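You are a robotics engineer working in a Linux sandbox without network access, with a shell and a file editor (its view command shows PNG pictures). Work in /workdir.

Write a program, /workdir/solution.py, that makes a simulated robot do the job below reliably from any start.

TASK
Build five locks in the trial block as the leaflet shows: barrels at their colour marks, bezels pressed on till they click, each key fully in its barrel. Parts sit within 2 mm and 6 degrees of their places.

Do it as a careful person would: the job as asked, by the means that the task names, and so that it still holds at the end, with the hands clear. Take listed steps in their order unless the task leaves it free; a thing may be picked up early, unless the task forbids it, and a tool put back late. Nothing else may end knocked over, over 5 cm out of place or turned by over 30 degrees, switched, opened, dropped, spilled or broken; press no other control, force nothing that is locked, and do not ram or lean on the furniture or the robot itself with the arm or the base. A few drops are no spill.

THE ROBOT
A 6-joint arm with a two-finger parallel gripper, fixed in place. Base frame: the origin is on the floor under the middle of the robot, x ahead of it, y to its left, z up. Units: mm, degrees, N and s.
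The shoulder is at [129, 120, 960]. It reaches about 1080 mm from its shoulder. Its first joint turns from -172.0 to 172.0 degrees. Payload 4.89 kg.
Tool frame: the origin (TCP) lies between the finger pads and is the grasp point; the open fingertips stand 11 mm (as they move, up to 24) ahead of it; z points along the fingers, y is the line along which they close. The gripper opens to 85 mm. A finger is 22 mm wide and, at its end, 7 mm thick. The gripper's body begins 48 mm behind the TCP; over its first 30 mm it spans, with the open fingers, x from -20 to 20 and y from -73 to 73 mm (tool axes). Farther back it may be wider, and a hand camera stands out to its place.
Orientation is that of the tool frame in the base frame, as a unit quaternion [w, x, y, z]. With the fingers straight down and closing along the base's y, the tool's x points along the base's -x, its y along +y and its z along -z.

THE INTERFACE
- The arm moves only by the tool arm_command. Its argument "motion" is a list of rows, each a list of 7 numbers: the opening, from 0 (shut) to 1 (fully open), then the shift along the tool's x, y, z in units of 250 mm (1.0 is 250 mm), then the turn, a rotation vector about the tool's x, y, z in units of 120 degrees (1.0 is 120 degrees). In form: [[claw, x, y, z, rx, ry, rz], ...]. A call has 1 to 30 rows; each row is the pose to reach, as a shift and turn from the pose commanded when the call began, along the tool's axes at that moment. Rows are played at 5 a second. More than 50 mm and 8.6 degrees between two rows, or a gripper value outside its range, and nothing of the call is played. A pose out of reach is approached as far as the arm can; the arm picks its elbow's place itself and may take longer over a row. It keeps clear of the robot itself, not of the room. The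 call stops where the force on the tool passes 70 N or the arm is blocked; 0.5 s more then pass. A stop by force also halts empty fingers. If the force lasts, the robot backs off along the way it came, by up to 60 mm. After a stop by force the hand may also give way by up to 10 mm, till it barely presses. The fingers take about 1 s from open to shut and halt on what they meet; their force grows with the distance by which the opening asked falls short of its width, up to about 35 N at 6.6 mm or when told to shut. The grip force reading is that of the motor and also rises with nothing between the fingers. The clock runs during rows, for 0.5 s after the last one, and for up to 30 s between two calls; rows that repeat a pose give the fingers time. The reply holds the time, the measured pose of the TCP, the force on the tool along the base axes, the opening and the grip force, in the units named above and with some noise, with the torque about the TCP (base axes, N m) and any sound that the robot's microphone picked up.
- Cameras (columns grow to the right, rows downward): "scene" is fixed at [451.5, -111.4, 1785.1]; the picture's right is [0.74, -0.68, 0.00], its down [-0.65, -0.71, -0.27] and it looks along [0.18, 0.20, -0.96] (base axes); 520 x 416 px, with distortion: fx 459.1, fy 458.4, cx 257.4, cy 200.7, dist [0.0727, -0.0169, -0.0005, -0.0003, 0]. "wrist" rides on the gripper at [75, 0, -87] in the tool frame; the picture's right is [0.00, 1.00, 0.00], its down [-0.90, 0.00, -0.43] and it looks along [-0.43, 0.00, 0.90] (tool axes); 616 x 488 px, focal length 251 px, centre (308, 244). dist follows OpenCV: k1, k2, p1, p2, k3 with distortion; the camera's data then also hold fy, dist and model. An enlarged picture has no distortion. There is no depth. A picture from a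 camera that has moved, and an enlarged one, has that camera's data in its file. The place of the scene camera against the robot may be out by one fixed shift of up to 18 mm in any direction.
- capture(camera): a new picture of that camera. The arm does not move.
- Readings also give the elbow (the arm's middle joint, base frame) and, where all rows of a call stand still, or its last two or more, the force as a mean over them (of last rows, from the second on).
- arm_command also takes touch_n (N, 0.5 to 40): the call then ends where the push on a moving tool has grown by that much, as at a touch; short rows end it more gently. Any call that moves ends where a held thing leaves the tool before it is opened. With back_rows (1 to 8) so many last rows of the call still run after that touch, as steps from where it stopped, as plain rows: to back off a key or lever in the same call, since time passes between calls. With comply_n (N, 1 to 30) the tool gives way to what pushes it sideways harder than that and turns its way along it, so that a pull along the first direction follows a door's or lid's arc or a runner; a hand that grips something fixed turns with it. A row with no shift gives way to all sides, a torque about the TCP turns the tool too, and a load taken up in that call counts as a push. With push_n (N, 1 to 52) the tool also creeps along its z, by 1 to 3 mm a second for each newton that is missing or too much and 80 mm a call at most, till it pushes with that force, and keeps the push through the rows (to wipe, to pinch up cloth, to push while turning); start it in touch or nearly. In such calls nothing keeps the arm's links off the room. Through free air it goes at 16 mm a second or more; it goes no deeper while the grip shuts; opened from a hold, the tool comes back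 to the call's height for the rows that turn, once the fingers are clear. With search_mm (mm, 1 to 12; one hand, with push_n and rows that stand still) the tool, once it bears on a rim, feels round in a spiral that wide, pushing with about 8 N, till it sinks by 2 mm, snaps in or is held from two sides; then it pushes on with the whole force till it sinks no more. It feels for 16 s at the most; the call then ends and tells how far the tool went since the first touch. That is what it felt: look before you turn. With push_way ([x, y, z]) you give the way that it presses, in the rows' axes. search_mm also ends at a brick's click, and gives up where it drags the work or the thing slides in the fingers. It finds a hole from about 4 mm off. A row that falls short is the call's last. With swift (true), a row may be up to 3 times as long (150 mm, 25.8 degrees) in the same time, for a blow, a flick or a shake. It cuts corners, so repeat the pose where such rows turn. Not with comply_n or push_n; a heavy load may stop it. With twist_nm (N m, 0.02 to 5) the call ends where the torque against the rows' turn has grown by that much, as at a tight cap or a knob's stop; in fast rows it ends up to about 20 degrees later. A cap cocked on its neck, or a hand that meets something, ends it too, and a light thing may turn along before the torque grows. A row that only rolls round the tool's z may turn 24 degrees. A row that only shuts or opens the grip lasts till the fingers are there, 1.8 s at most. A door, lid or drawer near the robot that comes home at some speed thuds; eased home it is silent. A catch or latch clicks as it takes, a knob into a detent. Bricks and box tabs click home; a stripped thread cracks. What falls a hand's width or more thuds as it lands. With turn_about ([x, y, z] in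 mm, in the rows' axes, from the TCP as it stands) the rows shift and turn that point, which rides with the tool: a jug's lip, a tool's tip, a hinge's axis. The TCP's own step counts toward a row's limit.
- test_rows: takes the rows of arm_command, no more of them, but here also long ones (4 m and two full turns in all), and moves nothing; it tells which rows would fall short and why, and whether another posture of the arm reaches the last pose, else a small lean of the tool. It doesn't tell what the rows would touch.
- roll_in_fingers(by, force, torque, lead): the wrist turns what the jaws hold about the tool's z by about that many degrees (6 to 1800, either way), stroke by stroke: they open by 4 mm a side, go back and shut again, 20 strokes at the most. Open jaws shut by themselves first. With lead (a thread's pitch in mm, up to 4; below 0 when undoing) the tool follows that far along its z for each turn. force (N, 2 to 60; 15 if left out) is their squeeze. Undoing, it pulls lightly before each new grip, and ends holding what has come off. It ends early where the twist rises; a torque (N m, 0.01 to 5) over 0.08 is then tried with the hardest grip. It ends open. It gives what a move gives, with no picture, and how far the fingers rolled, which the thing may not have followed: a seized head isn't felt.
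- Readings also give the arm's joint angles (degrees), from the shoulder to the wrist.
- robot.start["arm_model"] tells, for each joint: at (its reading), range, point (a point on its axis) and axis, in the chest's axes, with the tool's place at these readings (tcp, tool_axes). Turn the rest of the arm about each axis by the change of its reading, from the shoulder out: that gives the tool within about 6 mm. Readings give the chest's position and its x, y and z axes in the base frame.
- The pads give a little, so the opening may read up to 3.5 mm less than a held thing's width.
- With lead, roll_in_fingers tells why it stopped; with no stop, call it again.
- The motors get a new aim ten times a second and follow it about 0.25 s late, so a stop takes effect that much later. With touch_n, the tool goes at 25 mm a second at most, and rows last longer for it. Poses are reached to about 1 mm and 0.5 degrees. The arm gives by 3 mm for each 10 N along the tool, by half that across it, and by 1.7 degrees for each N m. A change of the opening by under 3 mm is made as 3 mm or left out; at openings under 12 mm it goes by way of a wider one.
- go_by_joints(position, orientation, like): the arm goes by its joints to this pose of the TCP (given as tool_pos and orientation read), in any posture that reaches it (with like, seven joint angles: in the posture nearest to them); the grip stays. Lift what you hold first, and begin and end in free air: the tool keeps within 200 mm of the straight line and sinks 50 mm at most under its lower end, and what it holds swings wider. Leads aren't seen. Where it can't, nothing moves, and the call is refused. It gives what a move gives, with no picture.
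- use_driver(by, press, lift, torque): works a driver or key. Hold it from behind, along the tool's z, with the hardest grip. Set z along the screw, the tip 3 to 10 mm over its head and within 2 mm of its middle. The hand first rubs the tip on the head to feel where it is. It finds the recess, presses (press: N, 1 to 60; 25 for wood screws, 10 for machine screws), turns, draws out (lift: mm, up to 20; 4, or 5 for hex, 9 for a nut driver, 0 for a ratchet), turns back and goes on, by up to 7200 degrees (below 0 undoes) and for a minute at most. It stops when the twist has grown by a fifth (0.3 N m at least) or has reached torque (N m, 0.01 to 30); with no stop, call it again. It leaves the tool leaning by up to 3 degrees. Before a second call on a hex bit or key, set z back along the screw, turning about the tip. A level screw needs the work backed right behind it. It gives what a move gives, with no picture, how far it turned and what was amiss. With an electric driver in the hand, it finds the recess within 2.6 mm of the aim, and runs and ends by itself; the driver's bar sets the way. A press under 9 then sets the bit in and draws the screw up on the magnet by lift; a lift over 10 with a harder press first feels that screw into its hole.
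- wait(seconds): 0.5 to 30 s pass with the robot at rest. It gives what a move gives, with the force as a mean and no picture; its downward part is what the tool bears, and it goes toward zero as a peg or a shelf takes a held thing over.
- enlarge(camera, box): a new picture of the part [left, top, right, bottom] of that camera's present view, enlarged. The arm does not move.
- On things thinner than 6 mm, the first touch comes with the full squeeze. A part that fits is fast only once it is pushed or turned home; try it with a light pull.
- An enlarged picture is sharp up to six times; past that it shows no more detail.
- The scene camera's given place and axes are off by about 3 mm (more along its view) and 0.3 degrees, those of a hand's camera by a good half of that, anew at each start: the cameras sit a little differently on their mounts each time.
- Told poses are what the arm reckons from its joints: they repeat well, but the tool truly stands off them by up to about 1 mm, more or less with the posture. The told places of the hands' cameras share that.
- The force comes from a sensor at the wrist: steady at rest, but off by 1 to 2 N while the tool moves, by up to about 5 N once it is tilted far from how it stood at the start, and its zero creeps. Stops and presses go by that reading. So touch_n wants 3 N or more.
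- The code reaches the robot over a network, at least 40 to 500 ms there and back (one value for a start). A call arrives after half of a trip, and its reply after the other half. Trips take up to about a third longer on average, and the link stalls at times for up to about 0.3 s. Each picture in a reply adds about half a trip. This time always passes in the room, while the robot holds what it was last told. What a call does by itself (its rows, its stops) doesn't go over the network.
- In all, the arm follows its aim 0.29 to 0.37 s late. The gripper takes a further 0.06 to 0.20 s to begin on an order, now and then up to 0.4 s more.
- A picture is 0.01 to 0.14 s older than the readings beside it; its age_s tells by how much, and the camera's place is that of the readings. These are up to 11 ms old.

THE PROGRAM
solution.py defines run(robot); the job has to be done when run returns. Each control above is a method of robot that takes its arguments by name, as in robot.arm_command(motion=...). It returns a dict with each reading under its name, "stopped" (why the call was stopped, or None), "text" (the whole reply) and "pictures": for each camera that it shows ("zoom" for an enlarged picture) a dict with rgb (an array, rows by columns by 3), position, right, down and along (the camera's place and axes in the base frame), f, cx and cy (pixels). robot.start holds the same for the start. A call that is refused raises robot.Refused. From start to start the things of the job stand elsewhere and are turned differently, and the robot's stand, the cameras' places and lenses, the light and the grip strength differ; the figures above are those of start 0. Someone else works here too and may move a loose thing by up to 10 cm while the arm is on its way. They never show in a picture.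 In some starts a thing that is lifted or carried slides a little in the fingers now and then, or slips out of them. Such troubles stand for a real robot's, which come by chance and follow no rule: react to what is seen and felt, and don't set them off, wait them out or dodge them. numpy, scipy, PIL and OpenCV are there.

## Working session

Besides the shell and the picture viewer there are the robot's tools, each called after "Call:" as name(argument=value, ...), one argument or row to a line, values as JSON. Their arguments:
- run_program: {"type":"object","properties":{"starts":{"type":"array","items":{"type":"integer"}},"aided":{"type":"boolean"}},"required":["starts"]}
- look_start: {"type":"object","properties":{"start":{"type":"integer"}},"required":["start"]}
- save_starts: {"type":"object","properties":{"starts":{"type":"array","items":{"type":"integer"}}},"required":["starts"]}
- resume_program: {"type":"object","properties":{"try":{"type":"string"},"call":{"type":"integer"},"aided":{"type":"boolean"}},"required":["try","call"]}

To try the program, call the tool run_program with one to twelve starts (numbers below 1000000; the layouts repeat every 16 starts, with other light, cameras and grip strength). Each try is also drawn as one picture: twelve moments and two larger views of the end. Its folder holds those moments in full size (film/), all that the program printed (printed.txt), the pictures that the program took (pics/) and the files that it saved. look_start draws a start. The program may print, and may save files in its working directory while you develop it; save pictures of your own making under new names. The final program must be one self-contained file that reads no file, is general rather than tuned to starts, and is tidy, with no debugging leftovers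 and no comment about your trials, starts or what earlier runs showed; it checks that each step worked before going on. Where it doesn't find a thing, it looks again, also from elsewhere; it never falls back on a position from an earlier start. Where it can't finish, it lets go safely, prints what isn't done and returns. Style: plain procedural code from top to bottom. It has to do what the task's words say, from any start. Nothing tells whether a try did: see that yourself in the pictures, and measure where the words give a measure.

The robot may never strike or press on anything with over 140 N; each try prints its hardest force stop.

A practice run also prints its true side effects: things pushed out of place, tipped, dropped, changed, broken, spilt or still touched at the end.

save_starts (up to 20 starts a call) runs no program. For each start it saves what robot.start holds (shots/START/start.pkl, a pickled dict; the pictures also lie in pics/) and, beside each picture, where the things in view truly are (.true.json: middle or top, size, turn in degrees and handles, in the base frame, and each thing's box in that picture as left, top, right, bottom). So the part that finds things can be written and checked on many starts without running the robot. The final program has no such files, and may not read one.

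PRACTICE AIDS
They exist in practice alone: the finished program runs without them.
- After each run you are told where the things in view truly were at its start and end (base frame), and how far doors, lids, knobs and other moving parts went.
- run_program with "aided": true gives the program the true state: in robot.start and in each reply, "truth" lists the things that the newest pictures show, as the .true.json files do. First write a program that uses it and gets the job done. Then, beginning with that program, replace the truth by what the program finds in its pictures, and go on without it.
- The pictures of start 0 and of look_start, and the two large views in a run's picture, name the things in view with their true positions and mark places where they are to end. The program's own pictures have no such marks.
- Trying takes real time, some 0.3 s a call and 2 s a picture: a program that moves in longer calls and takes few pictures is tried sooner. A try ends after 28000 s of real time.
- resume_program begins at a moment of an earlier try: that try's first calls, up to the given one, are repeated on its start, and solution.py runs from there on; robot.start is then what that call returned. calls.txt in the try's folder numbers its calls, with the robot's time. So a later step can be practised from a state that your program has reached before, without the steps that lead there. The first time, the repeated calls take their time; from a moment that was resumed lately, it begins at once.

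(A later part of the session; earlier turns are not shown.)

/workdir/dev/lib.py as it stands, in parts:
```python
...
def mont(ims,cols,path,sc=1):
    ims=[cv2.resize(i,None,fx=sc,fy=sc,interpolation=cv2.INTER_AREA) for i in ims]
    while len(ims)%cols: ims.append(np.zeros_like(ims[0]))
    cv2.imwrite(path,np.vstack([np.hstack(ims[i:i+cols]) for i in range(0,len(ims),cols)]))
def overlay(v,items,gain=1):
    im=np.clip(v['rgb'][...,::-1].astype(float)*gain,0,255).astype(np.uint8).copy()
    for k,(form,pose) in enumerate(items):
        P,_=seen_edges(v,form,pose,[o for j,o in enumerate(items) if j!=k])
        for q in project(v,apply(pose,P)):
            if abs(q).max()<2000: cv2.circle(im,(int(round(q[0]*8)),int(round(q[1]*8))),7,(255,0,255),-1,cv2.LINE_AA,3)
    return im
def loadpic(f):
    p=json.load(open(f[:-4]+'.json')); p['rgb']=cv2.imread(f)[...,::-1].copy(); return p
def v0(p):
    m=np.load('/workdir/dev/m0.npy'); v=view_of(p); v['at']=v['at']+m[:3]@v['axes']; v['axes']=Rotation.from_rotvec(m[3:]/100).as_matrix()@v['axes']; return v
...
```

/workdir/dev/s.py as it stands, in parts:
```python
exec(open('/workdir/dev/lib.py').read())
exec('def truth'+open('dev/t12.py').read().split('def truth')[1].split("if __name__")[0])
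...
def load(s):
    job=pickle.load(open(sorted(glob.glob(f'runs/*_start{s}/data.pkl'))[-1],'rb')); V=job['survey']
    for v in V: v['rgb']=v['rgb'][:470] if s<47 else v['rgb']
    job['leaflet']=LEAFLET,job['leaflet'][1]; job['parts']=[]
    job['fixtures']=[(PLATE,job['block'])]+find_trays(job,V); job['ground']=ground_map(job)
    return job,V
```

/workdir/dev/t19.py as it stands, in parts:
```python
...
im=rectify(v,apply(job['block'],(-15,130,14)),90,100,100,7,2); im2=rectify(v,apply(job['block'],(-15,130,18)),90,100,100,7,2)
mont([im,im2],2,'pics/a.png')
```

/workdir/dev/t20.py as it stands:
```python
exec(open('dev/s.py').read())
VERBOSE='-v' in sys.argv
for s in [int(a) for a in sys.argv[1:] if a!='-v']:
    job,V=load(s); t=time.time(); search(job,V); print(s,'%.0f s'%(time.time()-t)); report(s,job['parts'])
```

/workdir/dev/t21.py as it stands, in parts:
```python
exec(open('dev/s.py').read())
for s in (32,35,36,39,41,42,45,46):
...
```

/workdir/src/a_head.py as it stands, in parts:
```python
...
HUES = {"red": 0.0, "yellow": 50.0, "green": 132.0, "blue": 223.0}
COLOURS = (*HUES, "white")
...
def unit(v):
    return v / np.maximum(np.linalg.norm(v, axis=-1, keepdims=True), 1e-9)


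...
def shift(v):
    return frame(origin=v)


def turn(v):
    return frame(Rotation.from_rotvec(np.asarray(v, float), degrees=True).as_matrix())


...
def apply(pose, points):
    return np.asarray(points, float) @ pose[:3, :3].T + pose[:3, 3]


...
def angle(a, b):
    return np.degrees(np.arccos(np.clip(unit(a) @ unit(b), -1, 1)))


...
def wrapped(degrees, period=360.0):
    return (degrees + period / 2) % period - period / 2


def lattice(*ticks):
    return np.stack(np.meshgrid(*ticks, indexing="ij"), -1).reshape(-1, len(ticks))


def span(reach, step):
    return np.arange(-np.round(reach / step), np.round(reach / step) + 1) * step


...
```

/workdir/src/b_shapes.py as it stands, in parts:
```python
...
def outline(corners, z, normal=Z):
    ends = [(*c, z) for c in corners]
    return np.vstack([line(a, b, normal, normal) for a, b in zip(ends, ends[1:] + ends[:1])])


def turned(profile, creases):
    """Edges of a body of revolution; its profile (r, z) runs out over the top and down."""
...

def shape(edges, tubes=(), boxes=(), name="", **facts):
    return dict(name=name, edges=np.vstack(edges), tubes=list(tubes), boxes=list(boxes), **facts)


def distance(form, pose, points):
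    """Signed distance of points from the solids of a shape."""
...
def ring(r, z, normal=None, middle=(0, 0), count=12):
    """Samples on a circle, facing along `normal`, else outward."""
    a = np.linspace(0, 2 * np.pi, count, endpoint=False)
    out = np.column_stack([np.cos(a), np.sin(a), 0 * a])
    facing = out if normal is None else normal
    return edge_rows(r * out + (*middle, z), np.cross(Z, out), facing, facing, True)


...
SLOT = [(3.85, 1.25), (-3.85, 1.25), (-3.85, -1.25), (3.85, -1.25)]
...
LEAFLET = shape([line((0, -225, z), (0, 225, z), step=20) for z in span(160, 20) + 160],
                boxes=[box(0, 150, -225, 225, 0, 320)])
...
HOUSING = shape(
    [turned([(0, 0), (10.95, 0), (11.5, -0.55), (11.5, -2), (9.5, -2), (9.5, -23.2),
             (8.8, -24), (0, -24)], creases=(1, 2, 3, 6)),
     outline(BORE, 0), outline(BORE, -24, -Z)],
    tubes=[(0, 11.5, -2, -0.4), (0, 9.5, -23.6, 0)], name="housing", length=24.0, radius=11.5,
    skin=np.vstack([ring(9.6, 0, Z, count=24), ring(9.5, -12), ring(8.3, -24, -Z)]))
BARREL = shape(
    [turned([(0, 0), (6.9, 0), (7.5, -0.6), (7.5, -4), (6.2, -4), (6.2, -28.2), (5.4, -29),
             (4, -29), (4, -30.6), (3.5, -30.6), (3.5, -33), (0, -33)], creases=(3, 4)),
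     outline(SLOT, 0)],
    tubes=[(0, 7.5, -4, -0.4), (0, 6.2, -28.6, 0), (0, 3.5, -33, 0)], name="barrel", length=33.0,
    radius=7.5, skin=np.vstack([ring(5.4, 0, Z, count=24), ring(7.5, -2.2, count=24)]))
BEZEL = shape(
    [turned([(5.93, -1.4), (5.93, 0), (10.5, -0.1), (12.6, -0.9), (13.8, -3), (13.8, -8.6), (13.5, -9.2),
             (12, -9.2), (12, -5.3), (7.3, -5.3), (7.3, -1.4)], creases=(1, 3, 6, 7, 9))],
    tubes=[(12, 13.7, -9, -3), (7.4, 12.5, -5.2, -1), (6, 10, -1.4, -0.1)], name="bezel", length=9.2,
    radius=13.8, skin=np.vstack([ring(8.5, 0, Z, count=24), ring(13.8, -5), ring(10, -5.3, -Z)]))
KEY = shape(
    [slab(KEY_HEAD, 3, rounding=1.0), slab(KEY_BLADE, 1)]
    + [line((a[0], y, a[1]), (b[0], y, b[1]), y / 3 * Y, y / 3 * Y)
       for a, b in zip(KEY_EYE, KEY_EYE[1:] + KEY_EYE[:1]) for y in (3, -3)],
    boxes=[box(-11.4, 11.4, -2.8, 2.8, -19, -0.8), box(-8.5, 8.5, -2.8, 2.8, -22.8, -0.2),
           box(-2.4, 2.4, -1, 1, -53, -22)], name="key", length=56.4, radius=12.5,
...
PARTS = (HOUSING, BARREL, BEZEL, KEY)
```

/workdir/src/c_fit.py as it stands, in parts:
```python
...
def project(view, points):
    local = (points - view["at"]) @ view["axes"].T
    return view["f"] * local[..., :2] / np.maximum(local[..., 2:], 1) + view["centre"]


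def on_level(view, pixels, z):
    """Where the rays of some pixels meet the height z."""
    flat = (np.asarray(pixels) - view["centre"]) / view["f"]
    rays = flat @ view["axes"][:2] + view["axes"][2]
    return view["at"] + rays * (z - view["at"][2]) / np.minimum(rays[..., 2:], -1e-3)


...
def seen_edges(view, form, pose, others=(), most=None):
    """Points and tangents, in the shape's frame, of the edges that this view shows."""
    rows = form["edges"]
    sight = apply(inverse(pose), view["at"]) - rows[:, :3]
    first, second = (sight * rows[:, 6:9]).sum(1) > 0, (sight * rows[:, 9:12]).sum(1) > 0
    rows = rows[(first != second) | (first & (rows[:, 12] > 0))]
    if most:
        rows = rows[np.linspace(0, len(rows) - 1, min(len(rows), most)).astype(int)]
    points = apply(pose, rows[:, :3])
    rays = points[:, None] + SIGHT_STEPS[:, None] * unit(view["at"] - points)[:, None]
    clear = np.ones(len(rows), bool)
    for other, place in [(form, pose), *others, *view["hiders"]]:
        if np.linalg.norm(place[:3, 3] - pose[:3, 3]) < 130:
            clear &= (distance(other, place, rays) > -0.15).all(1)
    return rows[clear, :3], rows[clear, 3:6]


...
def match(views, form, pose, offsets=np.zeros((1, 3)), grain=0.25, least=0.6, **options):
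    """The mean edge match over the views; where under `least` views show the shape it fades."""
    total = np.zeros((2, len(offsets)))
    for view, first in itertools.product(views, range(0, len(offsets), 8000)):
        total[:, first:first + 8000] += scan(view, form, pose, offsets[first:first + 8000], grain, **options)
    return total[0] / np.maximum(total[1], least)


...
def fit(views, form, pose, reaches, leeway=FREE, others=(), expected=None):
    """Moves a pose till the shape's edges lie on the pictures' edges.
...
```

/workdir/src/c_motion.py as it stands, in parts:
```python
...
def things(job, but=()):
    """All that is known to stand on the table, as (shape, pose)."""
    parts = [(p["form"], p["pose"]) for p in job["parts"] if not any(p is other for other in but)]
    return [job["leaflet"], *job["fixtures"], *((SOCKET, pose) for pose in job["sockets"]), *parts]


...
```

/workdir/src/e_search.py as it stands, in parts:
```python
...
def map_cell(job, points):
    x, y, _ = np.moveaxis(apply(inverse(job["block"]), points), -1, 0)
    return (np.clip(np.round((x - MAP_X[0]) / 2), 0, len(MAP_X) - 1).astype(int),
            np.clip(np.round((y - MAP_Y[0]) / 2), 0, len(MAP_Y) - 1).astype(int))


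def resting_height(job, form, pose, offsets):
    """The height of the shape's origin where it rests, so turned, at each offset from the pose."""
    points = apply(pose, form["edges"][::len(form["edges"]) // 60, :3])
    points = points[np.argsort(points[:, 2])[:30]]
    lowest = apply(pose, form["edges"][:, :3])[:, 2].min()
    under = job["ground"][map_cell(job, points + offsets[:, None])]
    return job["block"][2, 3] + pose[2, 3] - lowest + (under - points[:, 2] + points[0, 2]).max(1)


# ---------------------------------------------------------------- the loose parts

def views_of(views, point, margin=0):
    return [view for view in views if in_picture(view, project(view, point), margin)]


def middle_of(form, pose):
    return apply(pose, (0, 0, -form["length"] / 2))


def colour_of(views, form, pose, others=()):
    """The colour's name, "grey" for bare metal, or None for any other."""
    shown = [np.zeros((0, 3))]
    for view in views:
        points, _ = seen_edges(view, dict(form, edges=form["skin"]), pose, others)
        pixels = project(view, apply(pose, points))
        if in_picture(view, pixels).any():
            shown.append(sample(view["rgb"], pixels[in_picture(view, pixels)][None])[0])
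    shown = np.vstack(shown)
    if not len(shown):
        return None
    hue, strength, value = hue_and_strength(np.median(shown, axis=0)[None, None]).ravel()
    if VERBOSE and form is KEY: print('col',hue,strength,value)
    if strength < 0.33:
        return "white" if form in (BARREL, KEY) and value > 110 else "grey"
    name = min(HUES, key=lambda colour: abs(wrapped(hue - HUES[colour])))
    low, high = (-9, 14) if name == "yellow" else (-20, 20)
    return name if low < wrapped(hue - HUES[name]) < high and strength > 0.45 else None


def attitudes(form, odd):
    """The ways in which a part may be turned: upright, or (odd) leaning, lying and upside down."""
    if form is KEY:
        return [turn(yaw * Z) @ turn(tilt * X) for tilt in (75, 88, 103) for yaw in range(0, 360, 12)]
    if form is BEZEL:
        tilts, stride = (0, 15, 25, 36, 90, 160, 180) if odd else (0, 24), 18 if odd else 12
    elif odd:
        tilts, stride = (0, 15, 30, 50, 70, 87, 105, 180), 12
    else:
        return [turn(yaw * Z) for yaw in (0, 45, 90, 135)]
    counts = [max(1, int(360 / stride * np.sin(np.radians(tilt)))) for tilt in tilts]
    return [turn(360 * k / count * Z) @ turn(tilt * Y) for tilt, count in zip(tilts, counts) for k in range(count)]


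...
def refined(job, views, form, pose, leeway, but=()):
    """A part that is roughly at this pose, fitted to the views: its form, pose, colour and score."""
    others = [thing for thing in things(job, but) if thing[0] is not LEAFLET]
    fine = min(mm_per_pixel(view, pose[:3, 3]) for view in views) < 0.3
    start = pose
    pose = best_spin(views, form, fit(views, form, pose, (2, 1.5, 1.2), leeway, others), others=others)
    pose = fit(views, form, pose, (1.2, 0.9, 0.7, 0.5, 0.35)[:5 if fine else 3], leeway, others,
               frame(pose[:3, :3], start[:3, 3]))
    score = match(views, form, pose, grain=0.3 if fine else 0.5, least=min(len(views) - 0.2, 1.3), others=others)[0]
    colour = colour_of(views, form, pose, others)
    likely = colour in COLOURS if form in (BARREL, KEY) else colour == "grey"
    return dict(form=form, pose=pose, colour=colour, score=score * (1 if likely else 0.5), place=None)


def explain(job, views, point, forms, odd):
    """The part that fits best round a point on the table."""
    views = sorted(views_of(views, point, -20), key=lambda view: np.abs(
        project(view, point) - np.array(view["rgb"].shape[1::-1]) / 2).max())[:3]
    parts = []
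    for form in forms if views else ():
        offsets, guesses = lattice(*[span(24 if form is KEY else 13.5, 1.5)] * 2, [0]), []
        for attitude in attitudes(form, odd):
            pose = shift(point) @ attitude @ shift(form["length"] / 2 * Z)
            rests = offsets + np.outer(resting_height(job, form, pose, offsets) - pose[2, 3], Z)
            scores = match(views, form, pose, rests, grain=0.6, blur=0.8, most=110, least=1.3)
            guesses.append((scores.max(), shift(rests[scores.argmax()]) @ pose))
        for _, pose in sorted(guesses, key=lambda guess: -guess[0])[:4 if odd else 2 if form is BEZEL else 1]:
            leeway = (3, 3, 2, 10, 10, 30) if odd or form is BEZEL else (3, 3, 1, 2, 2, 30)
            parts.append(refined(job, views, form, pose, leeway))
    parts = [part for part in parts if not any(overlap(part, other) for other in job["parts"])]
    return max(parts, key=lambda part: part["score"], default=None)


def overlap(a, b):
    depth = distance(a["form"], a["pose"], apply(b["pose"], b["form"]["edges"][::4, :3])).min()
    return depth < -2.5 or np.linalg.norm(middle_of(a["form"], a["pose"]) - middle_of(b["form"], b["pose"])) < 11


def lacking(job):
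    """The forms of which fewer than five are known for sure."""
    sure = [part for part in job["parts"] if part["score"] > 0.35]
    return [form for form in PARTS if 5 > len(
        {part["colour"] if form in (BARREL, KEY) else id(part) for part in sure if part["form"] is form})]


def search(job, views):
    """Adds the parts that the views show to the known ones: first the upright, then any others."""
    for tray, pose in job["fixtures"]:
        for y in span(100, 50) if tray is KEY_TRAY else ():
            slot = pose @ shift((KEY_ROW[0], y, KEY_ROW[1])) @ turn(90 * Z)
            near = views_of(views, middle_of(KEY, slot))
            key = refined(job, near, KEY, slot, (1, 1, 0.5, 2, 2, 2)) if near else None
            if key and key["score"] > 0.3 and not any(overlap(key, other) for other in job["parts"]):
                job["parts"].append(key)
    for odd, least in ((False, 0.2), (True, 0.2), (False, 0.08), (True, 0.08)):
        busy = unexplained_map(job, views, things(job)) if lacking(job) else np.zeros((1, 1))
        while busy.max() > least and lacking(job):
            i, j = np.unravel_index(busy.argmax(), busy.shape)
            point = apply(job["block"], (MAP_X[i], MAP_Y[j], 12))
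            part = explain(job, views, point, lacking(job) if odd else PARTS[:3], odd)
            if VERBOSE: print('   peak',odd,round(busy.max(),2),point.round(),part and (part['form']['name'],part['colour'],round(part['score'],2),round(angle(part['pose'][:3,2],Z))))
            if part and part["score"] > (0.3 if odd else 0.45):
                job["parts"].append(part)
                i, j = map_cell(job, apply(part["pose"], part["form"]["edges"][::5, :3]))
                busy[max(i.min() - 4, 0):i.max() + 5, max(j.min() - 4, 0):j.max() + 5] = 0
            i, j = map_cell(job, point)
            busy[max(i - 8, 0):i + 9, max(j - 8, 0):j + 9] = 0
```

```bash
cd /workdir && python - <<'E'
s=open('src/e_search.py').read()
a=s.index("    if VERBOSE and form is KEY"); b=s.index('def attitudes')
s=s[:a]+'''    if form in (HOUSING, BEZEL):
        return "grey" if strength < 0.55 else None
    if strength < 0.27:
        return "white" if value > 80 else None
    name = min(HUES, key=lambda colour: abs(wrapped(hue - HUES[colour])))
    return None if name == "yellow" and hue < 39 and strength < 0.6 else name


'''+s[b:]
s=s.replace('''    likely = colour in COLOURS if form in (BARREL, KEY) else colour == "grey"
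''','').replace("(1 if likely else 0.5)","(1 if colour else 0.5)")
open('src/e_search.py','w').write(s)
E
cat > dev/t22.py <<'E'
exec(open('dev/lib.py').read())
V=[v0(loadpic(f'runs/{n}_zoom.png')) for n in ('006_start0/pics/029','006_start0/pics/032','006_start0/pics/038','008_start0/pics/026')]
p=shift((749,-360,804.4))@turn(100*Z)
g=lattice(span(3,.4),span(3,.4),span(1,.5)); p=shift(g[match(V[:2],KEY,p,g,grain=.3).argmax()])@p
p=fit(V[:2],KEY,p,(1,.6,.4,.3,.2),(5,5,5,3,3,3)); print(p[:3,3],angle(p[:3,2],Z),match(V[:1],KEY,p),match(V[1:2],KEY,p))
v=V[3]; c=on_level(v,[[340,215]],743.)[0]; best=[]
for yaw in range(0,360,4):
    q=shift(c)@turn(yaw*Z)@turn(88*X)@shift(12*Z); g=lattice(span(9,.6),span(9,.6),[0]); s=match([v],KEY,q,g,grain=.5); best.append((s.max(),shift(g[s.argmax()])@q))
q=max(best,key=lambda b:b[0])[1]; q=fit([v],KEY,q,(1,.6,.4,.3,.2),(5,5,.5,2,2,3)); print(match([v],KEY,q))
def crop(im,v,p,r):
    c=project(v,p).astype(int); im=cv2.copyMakeBorder(im,200,200,200,200,0); c+=200
    return cv2.resize(im[c[1]-r:c[1]+r,c[0]-r:c[0]+r],(520,520),interpolation=cv2.INTER_CUBIC)
W=[(V[0],p,apply(p,(0,0,-12)),130),(V[1],p,p[:3,3],130),(V[3],q,middle_of(KEY,q),170)]
ims=[crop(v['rgb'][...,::-1].copy(),v,c,r) for v,a,c,r in W]+[crop(overlay(v,[(KEY,a)]),v,c,r) for v,a,c,r in W]
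mont(ims,3,'pics/a.png')
E
python dev/t22.py
```

```text
[ 748.54 -360.59  805.07] 2.00089492132956 [0.47] [0.67]
[0.92]
```

View /workdir/pics/a.png

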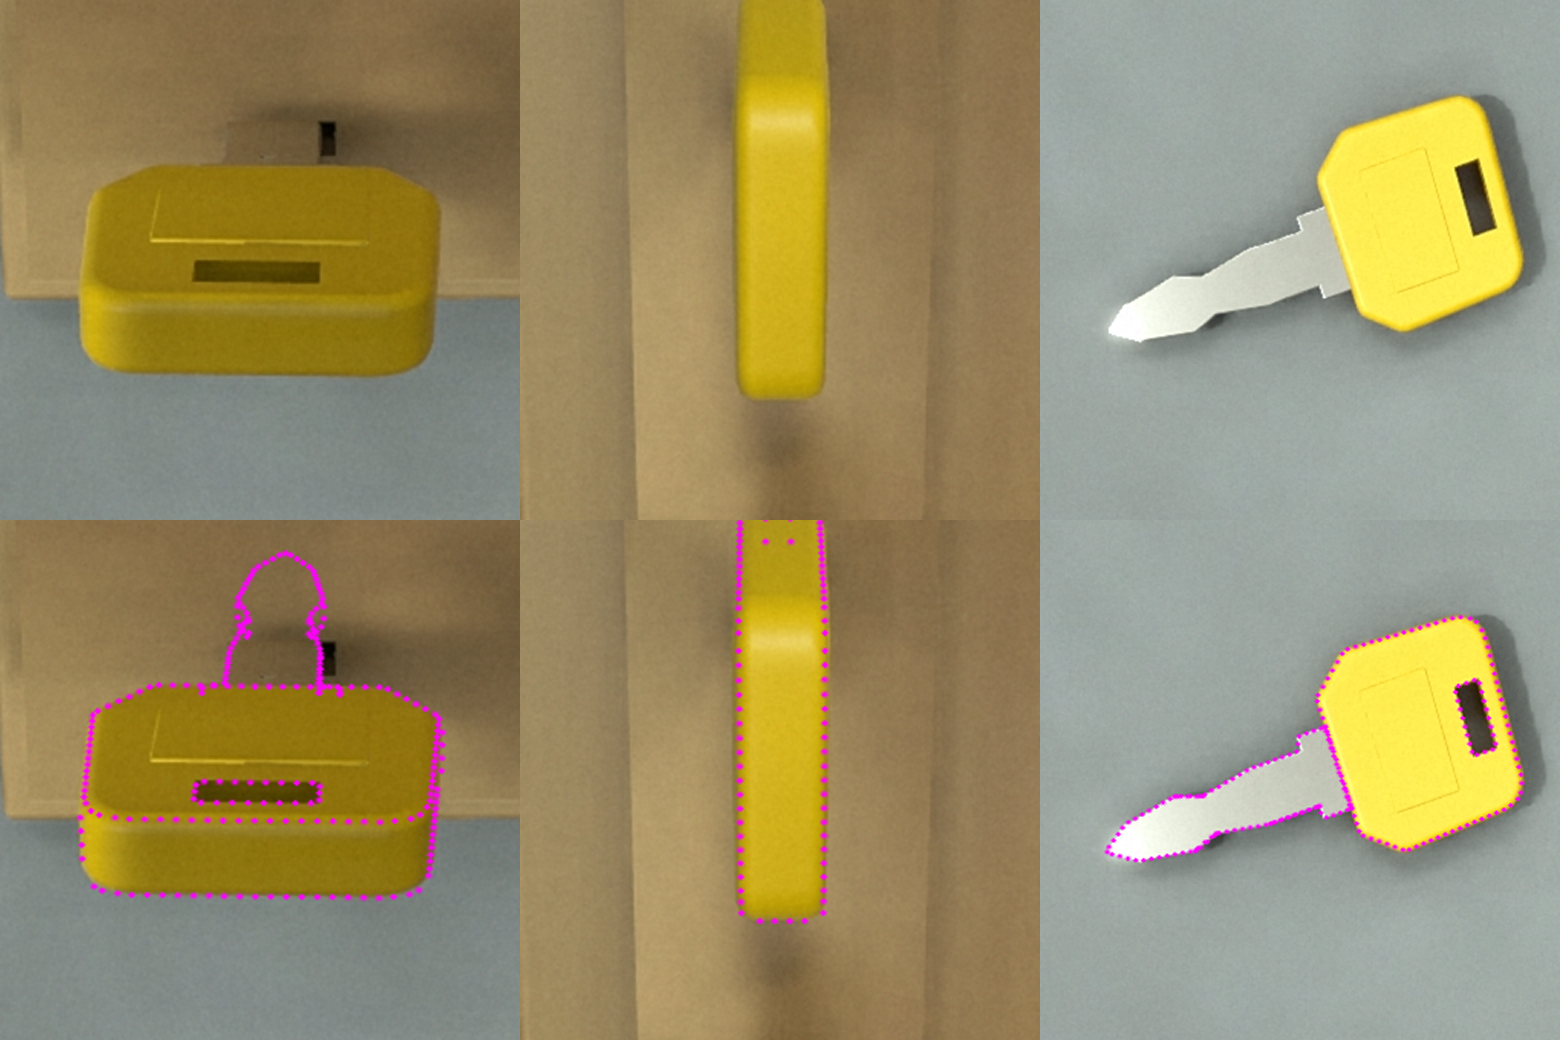

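```bash
cd /workdir && python - <<'E'
s=open('src/c_fit.py').read()
s=s.replace('''        if np.linalg.norm(place[:3, 3] - pose[:3, 3]) < 130:
            clear &=''','''        if other is form or distance(other, place, pose[:3, 3]) < 70:
            clear &=''')
open('src/c_fit.py','w').write(s)
s=open('src/e_search.py').read()
s=s.replace("others = [thing for thing in things(job, but) if thing[0] is not LEAFLET]","others = [thing for thing in things(job, but)[1:] if distance(*thing, middle_of(form, pose)) < 45]")
s=s.replace('key["score"] > 0.3 and','key["score"] > 0.22 and').replace('if part["score"] > 0.35]','if part["colour"]]')
open('src/e_search.py','w').write(s)
E
export OMP_NUM_THREADS=1 OPENBLAS_NUM_THREADS=1; python dev/t20.py 32 35 36 39 > /tmp/o1 & python dev/t20.py 41 42 45 46 > /tmp/o2; wait; cat /tmp/o1 /tmp/o2
```

```text
32 21 s
  bezel   grey0.53 [606. -57. 751.] tilt 23 ('| chrome bezel', array([1. , 0. , 5.6]), 0)
   barrel y0.81 r0.81 g0.67 b0.64 w0.42/89 | bezel g0.53/23 g0.74 g0.63 g0.68? g0.65? | housing g0.79 g0.70 g0.77 g0.78 g0.40/89 | key y0.41 w0.59? r0.84 g0.66 b0.52?
35 61 s
  barrel  white0.31 [575. -44. 753.] tilt 51 ('| red barrel', array([-4.5,  0.5,  6.4]), 87)
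   barrel y0.74 g0.74 b0.72 w0.66 w0.31/51 | bezel g0.73 g0.62? g0.66/24 g0.59 g0.58? | housing g0.68 g0.72 g0.81 g0.72 g0.70 | key y0.55 w0.28? r0.58 g0.61 b0.52?
36 15 s
  bezel   grey0.55 [ 621. -302.  757.] tilt 22 ('| chrome bezel', array([-0.6, -0.1,  4. ]), 0)
   barrel r0.79 y0.80 w0.79 g0.63 b0.73 | bezel g0.55/22 g0.67? g0.71? g0.65 g0.59 | housing g0.68 g0.71 g0.69 g0.76 g0.75 | key y0.57 w0.35? r0.58 g0.69 b0.66?
39 9 s
   barrel b0.69 g0.71 r0.71 w0.77 y0.69 | bezel g0.65? g0.56 g0.61/21? g0.73 g0.63/21 | housing g0.66 g0.67 g0.76 g0.65 g0.70 | key y0.42 w0.41? r0.32 g0.59 b0.80?
41 15 s
   barrel r0.78 b0.84 y0.83 w0.81 g0.46/87 | bezel g0.72 g0.79? g0.69 g0.71? g0.70/20 | housing g0.76 g0.70 g0.66 g0.78 g0.73 | key y0.56 w0.56? r0.63 g0.72 b0.63?
42 20 s
  barrel  white0.60 [ 674. -170.  757.] tilt 5 ('| chrome bezel', array([ 1.1,  2. , 11.6]), 0)
  bezel   grey0.57 [ 672. -129.  747.] tilt 20 ('| chrome bezel', array([-1.5, -1.6,  1.8]), 0)
   barrel r0.84 w0.60 b0.83 g0.77 y0.79 w0.72 | bezel g0.68/24 g0.74/24? g0.62? g0.57/20 g0.59 | housing g0.66 g0.70 g0.71 g0.77 g0.40/85 | key y0.59 w0.27? r0.66 g0.70 b0.59?
45 45 s
  barrel  white0.56 [ 667. -256.  756.] tilt 4 ('| chrome bezel', array([ 3.1,  2.4, 10.6]), 0)
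  bezel   grey0.50 [ 664. -258.  745.] tilt 22 ('| chrome bezel', array([ 0.1, -0.3,  0.4]), 0)
   barrel w0.56 y0.72 r0.83 g0.75 b0.73 w0.65 | bezel g0.68 g0.61? g0.63 g0.64? g0.50/22 | housing g0.74 g0.77 g0.76 g0.73 g0.47/87 | key y0.68 w0.38? r0.57 g0.67 b0.54?
46 12 s
   barrel y0.80 r0.81 b0.64 w0.81 g0.60/25 | bezel g0.63? g0.67 g0.68 g0.73 g0.61? | housing g0.67 g0.68 g0.72 g0.66 g0.66 | key y0.35 w0.55? r0.58 g0.66 b0.67?
```

```bash
cd /workdir && cat > dev/t23.py <<'E'
exec(open('dev/s.py').read())
ims=[]
for s,c,form in ((35,(579,-44,747),BARREL),(32,(583,125,747),BARREL),(41,(678,-84,747),BARREL),(32,(723,-56,750),HOUSING),(42,(772,303,750),HOUSING)):
    job,V=load(s); c=np.array(c,float); near=sorted(views_of(V,c),key=lambda v:np.linalg.norm(project(v,c)-[308,244]))[:2]
    best=[]
    for yaw in range(0,360,4):
        p=shift(c)@turn(yaw*Z)@turn(87*Y)@shift(form['length']/2*Z); g=lattice(span(2,.5),span(2,.5),[0]); sc=match(near,form,p,g,grain=.5); best.append((sc.max(),shift(g[sc.argmax()])@p))
    sc,p=max(best,key=lambda b:b[0]); r=refined(job,near,form,p,(2,2,1,3,3,5)); print(s,sc,r['score'],r['colour'])
    row=[]
    for v in (near[0],near[-1]):
        q=project(v,c).astype(int)+100
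        im=cv2.copyMakeBorder(v['rgb'][...,::-1].copy(),100,100,100,100,0)[q[1]-45:q[1]+45,q[0]-45:q[0]+45]; im=cv2.resize(im,None,fx=3.5,fy=3.5,interpolation=cv2.INTER_CUBIC); row.append(im.copy())
        if v is near[0]:
            for w in project(v,apply(r['pose'],seen_edges(v,form,r['pose'])[0])): cv2.circle(im,tuple(np.int32((w+100-q+45.5)*3.5)),1,(255,0,255),-1)
            row.append(im)
    ims.append(np.vstack(row[:3]))
mont(ims,5,'pics/a.png')
E
python dev/t23.py
```

```text
35 0.32963287830352783 0.35167640447616577 red
32 0.4037953168153763 0.3729986846446991 white
41 0.40100713074207306 0.4083693325519562 green
32 0.3821937292814255 0.40799154341220856 grey
42 0.3969189367267523 0.4473668091437396 grey
```

View /workdir/pics/a.png

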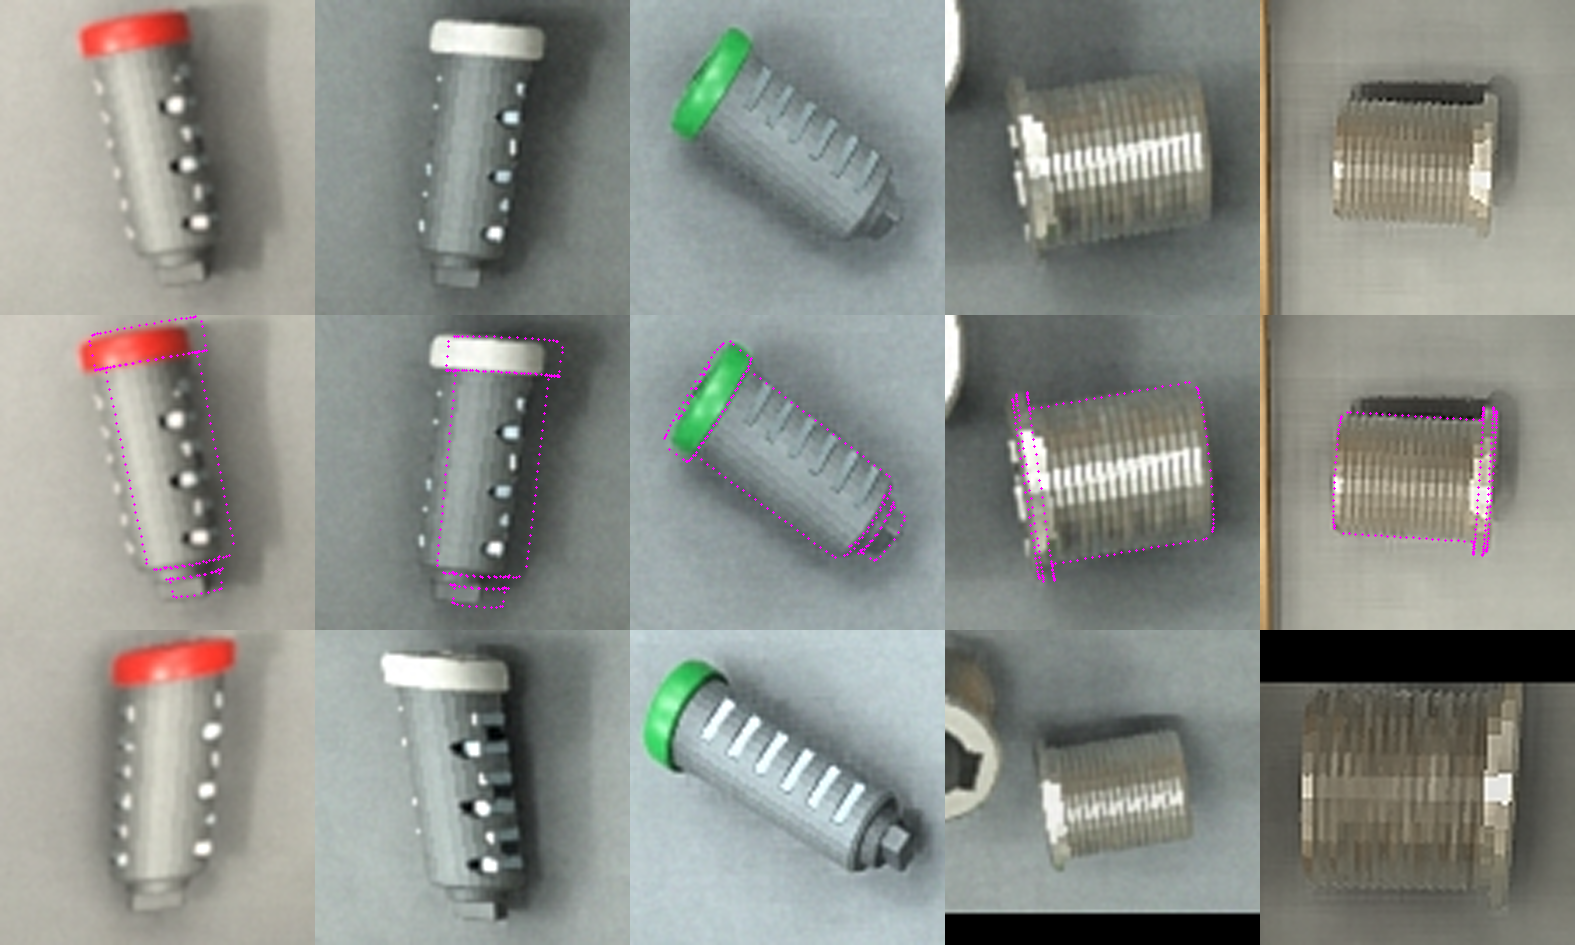

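```bash
cd /workdir && python - <<'E'
s=open('src/b_shapes.py').read()
a=s.index('BARREL = shape('); b=s.index('BEZEL = shape(')
s=s[:a]+'''BARREL_BODY = turned([(0, 0), (6.9, 0), (7.5, -0.6), (7.5, -4), (6.2, -4), (6.2, -28.2), (5.4, -29),
                      (4, -29), (4, -30.6), (3.5, -30.6), (3.5, -33), (0, -33)], creases=(3, 4))
BARREL = shape(   # the bare metal mirrors the table, so the coloured cap and its slot count thrice
    [BARREL_BODY, *[BARREL_BODY[BARREL_BODY[:, 2] > -4.1]] * 2, *[outline(SLOT, 0)] * 3],
    tubes=[(0, 7.5, -4, -0.4), (0, 6.2, -28.6, 0), (0, 3.5, -33, 0)], name="barrel", length=33.0,
    radius=7.5, skin=np.vstack([ring(4.8, 0, Z, count=24), ring(7.5, -2.2, count=24)]))
'''+s[b:]
open('src/b_shapes.py','w').write(s)
s=open('src/e_search.py').read()
a=s.index('def resting_height'); b=s.index('# ---------------------------------------------------------------- the loose parts')
s=s[:a]+'''def resting(job, form, pose, offsets):
    """The offsets, raised so that the shape rests on the ground, and whether it would stay so."""
    points = apply(pose, form["hull"])
    over = points[:, 2] - job["block"][2, 3] - job["ground"][map_cell(job, points + offsets[:, None])]
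    touching = over < over.min(1, keepdims=True) + 2
    lever = (points - middle_of(form, pose)) @ unit(pose[:3, 2] * (1, 1, 0))
    steady = (touching & (lever > -1)).any(1) & (touching & (lever < 1)).any(1)
    return offsets - np.outer(over.min(1), Z), steady


'''+s[b:]
s=s.replace('''            rests = offsets + np.outer(resting_height(job, form, pose, offsets) - pose[2, 3], Z)
            scores = match(views, form, pose, rests, grain=0.6, blur=0.8, most=110, least=1.3)
''','''            rests, steady = resting(job, form, pose, offsets)
            scores = match(views, form, pose, rests, grain=0.6, blur=0.8, most=130, least=1.3) * (0.7 + 0.3 * steady)
''')
s=s.replace('''            leeway = (3, 3, 2, 10, 10, 30) if odd or form is BEZEL else (3, 3, 1, 2, 2, 30)
            parts.append(refined(job, views, form, pose, leeway))
''','''            leeway = (3, 3, 1, 0.5, 0.5, 30) if pose[2, 2] > 0.999 else (3, 3, 1, 5, 5, 30)
            parts.append(refined(job, views, form, pose, leeway))
            parts[-1]["score"] *= 0.75 + 0.25 * resting(job, form, parts[-1]["pose"], np.zeros((1, 3)))[1][0]
''')
s=s.replace("[:4 if odd else 2 if form is BEZEL else 1]:","[:5 if odd else 2 if form is BEZEL else 1]:")
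s=s.replace('''    if strength < 0.27:
        return "white" if value > 80 else None
''','''    if strength < 0.27:
        return "white" if value > 80 and np.percentile(shown.max(1), 20) > 0.6 * value else None
''')
s=s.replace('''                job["parts"].append(part)
                i, j = map_cell''','''                enlist(job, part)
                i, j = map_cell''')
s=s.replace('''def search(job, views):''','''def enlist(job, part):
    """Adds a part to the known ones; where that makes too many of a kind, the least sure one goes."""
    job["parts"].append(part)
    kind = [p for p in job["parts"] if p["form"] is part["form"] and p["colour"] == part["colour"]]
    if len(kind) > (5 if part["colour"] == "grey" else 1):
        forget(job, min(kind, key=lambda p: (p["place"] is not None, p["score"])))


def forget(job, part):
    job["parts"] = [p for p in job["parts"] if p is not part]


def search(job, views):''')
s=s.replace('''            if key and key["score"] > 0.22 and not any(overlap(key, other) for other in job["parts"]):
                job["parts"].append(key)''','''            if key and key["colour"] and key["score"] > 0.22 and not any(overlap(key, p) for p in job["parts"]):
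                enlist(job, key)''')
s=s.replace('''if part and part["score"] > (0.3''','''if part and part["colour"] and part["score"] > (0.3''')
a=s.index('def lacking'); b=s.index('def enlist')
s=s[:a]+'''def lacking(job):
    """The forms of which fewer than five are known."""
    return [form for form in PARTS if sum(part["form"] is form for part in job["parts"]) < 5]


'''+s[b:]
open('src/e_search.py','w').write(s)
s=open('src/b_shapes.py').read()
s=s.replace('''def shape(edges, tubes=(), boxes=(), name="", **facts):
    return dict(name=name, edges=np.vstack(edges), tubes=list(tubes), boxes=list(boxes), **facts)''','''def shape(edges, tubes=(), boxes=(), name="", **facts):
    edges = np.vstack(edges)
    hull = edges[np.unique(np.round(edges[:, :3] / 4.5), axis=0, return_index=True)[1], :3]
    return dict(name=name, edges=edges, hull=hull, tubes=list(tubes), boxes=list(boxes), **facts)''')
open('src/b_shapes.py','w').write(s)
E
python -c "
exec(open('dev/lib.py').read())
print([(len(f['hull']),len(f['edges']),f['hull'][:,2].min()) for f in PARTS])"
export OMP_NUM_THREADS=1 OPENBLAS_NUM_THREADS=1; python dev/t20.py 32 35 36 39 > /tmp/o1 & python dev/t20.py 41 42 45 46 > /tmp/o2; wait; cat /tmp/o1 /tmp/o2
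```

```text
[(92, 1233, np.float64(-24.0)), (89, 2002, np.float64(-30.6)), (108, 812, np.float64(-9.2)), (77, 434, np.float64(-56.3))]
32 18 s
   barrel y0.84 r0.84 g0.68 b0.78 w0.45/88 | bezel g0.52 g0.73 g0.63 g0.67? g0.63? | housing g0.79 g0.70 g0.78 g0.77 g0.40/89 | key y0.41 w0.59? r0.84 g0.66 b0.52?
35 15 s
  barrel  yellow0.74 [583. 140. 753.] tilt 0 ('| yellow barrel', array([-0.7, -0.6, -2.7]), 0)
   barrel y0.74 g0.53 b0.80 w0.70 r0.36/87 | bezel g0.73 g0.61? g0.65/24 g0.59 g0.55? | housing g0.67 g0.72 g0.80 g0.73 g0.70 | key y0.55 w0.28? r0.58 g0.61 b0.52?
36 25 s
  barrel  red0.59 [578. -85. 752.] tilt 0 ('| red barrel', array([ 0.1,  2.9, -4. ]), 0)
  barrel  yellow0.55 [631. 233. 753.] tilt 0 ('| yellow barrel', array([ 0.7,  2.2, -2.9]), 0)
  barrel  blue0.56 [636.   6. 761.] tilt 0 ('| blue barrel', array([ 0.9,  0.8, -2.9]), 0)
   barrel r0.59 y0.55 w0.77 g0.65 b0.56 | bezel g0.63 g0.67? g0.69? g0.66 g0.58 | housing g0.68 g0.70 g0.68 g0.76 g0.75 | key y0.57 w0.35? r0.58 g0.69 b0.66?
39 8 s
   barrel b0.64 g0.71 r0.76 w0.80 y0.62 | bezel g0.66? g0.57 g0.57? g0.74 g0.63/21 | housing g0.66 g0.67 g0.75 g0.65 g0.70 | key y0.42 w0.41? r0.32 g0.59 b0.80?
41 19 s
   barrel r0.80 b0.62 y0.87 w0.81 g0.54/89 | bezel g0.72 g0.79? g0.72 g0.71? g0.70/21 | housing g0.77 g0.71 g0.67 g0.77 g0.74 | key y0.56 w0.56? r0.63 g0.72 b0.63?
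42 17 s
   barrel r0.88 b0.85 g0.76 y0.75 w0.76 | bezel g0.59 g0.68/24 g0.75/24? g0.63? g0.60 | housing g0.65 g0.70 g0.71 g0.77 g0.40/85 | key y0.59 w0.27? r0.66 g0.70 b0.59?
45 45 s
  housing grey0.51 [ 664. -259.  752.] tilt 0 ('| chrome bezel', array([ 0.4, -1.1,  6.9]), 0)
   barrel y0.79 r0.86 g0.74 b0.78 w0.72 | bezel g0.69 g0.62? g0.64 g0.63? | housing g0.51 g0.74 g0.77 g0.74 g0.74 | key y0.68 w0.38? r0.57 g0.67 b0.54?
  MISSED lock housing [824.0, -111.0, 750.0] 86
46 14 s
   barrel y0.85 r0.81 b0.70 w0.84 g0.61/15 | bezel g0.63? g0.67 g0.68 g0.73 g0.60? | housing g0.67 g0.68 g0.68 g0.65 g0.65 | key y0.35 w0.55? r0.58 g0.66 b0.67?
```

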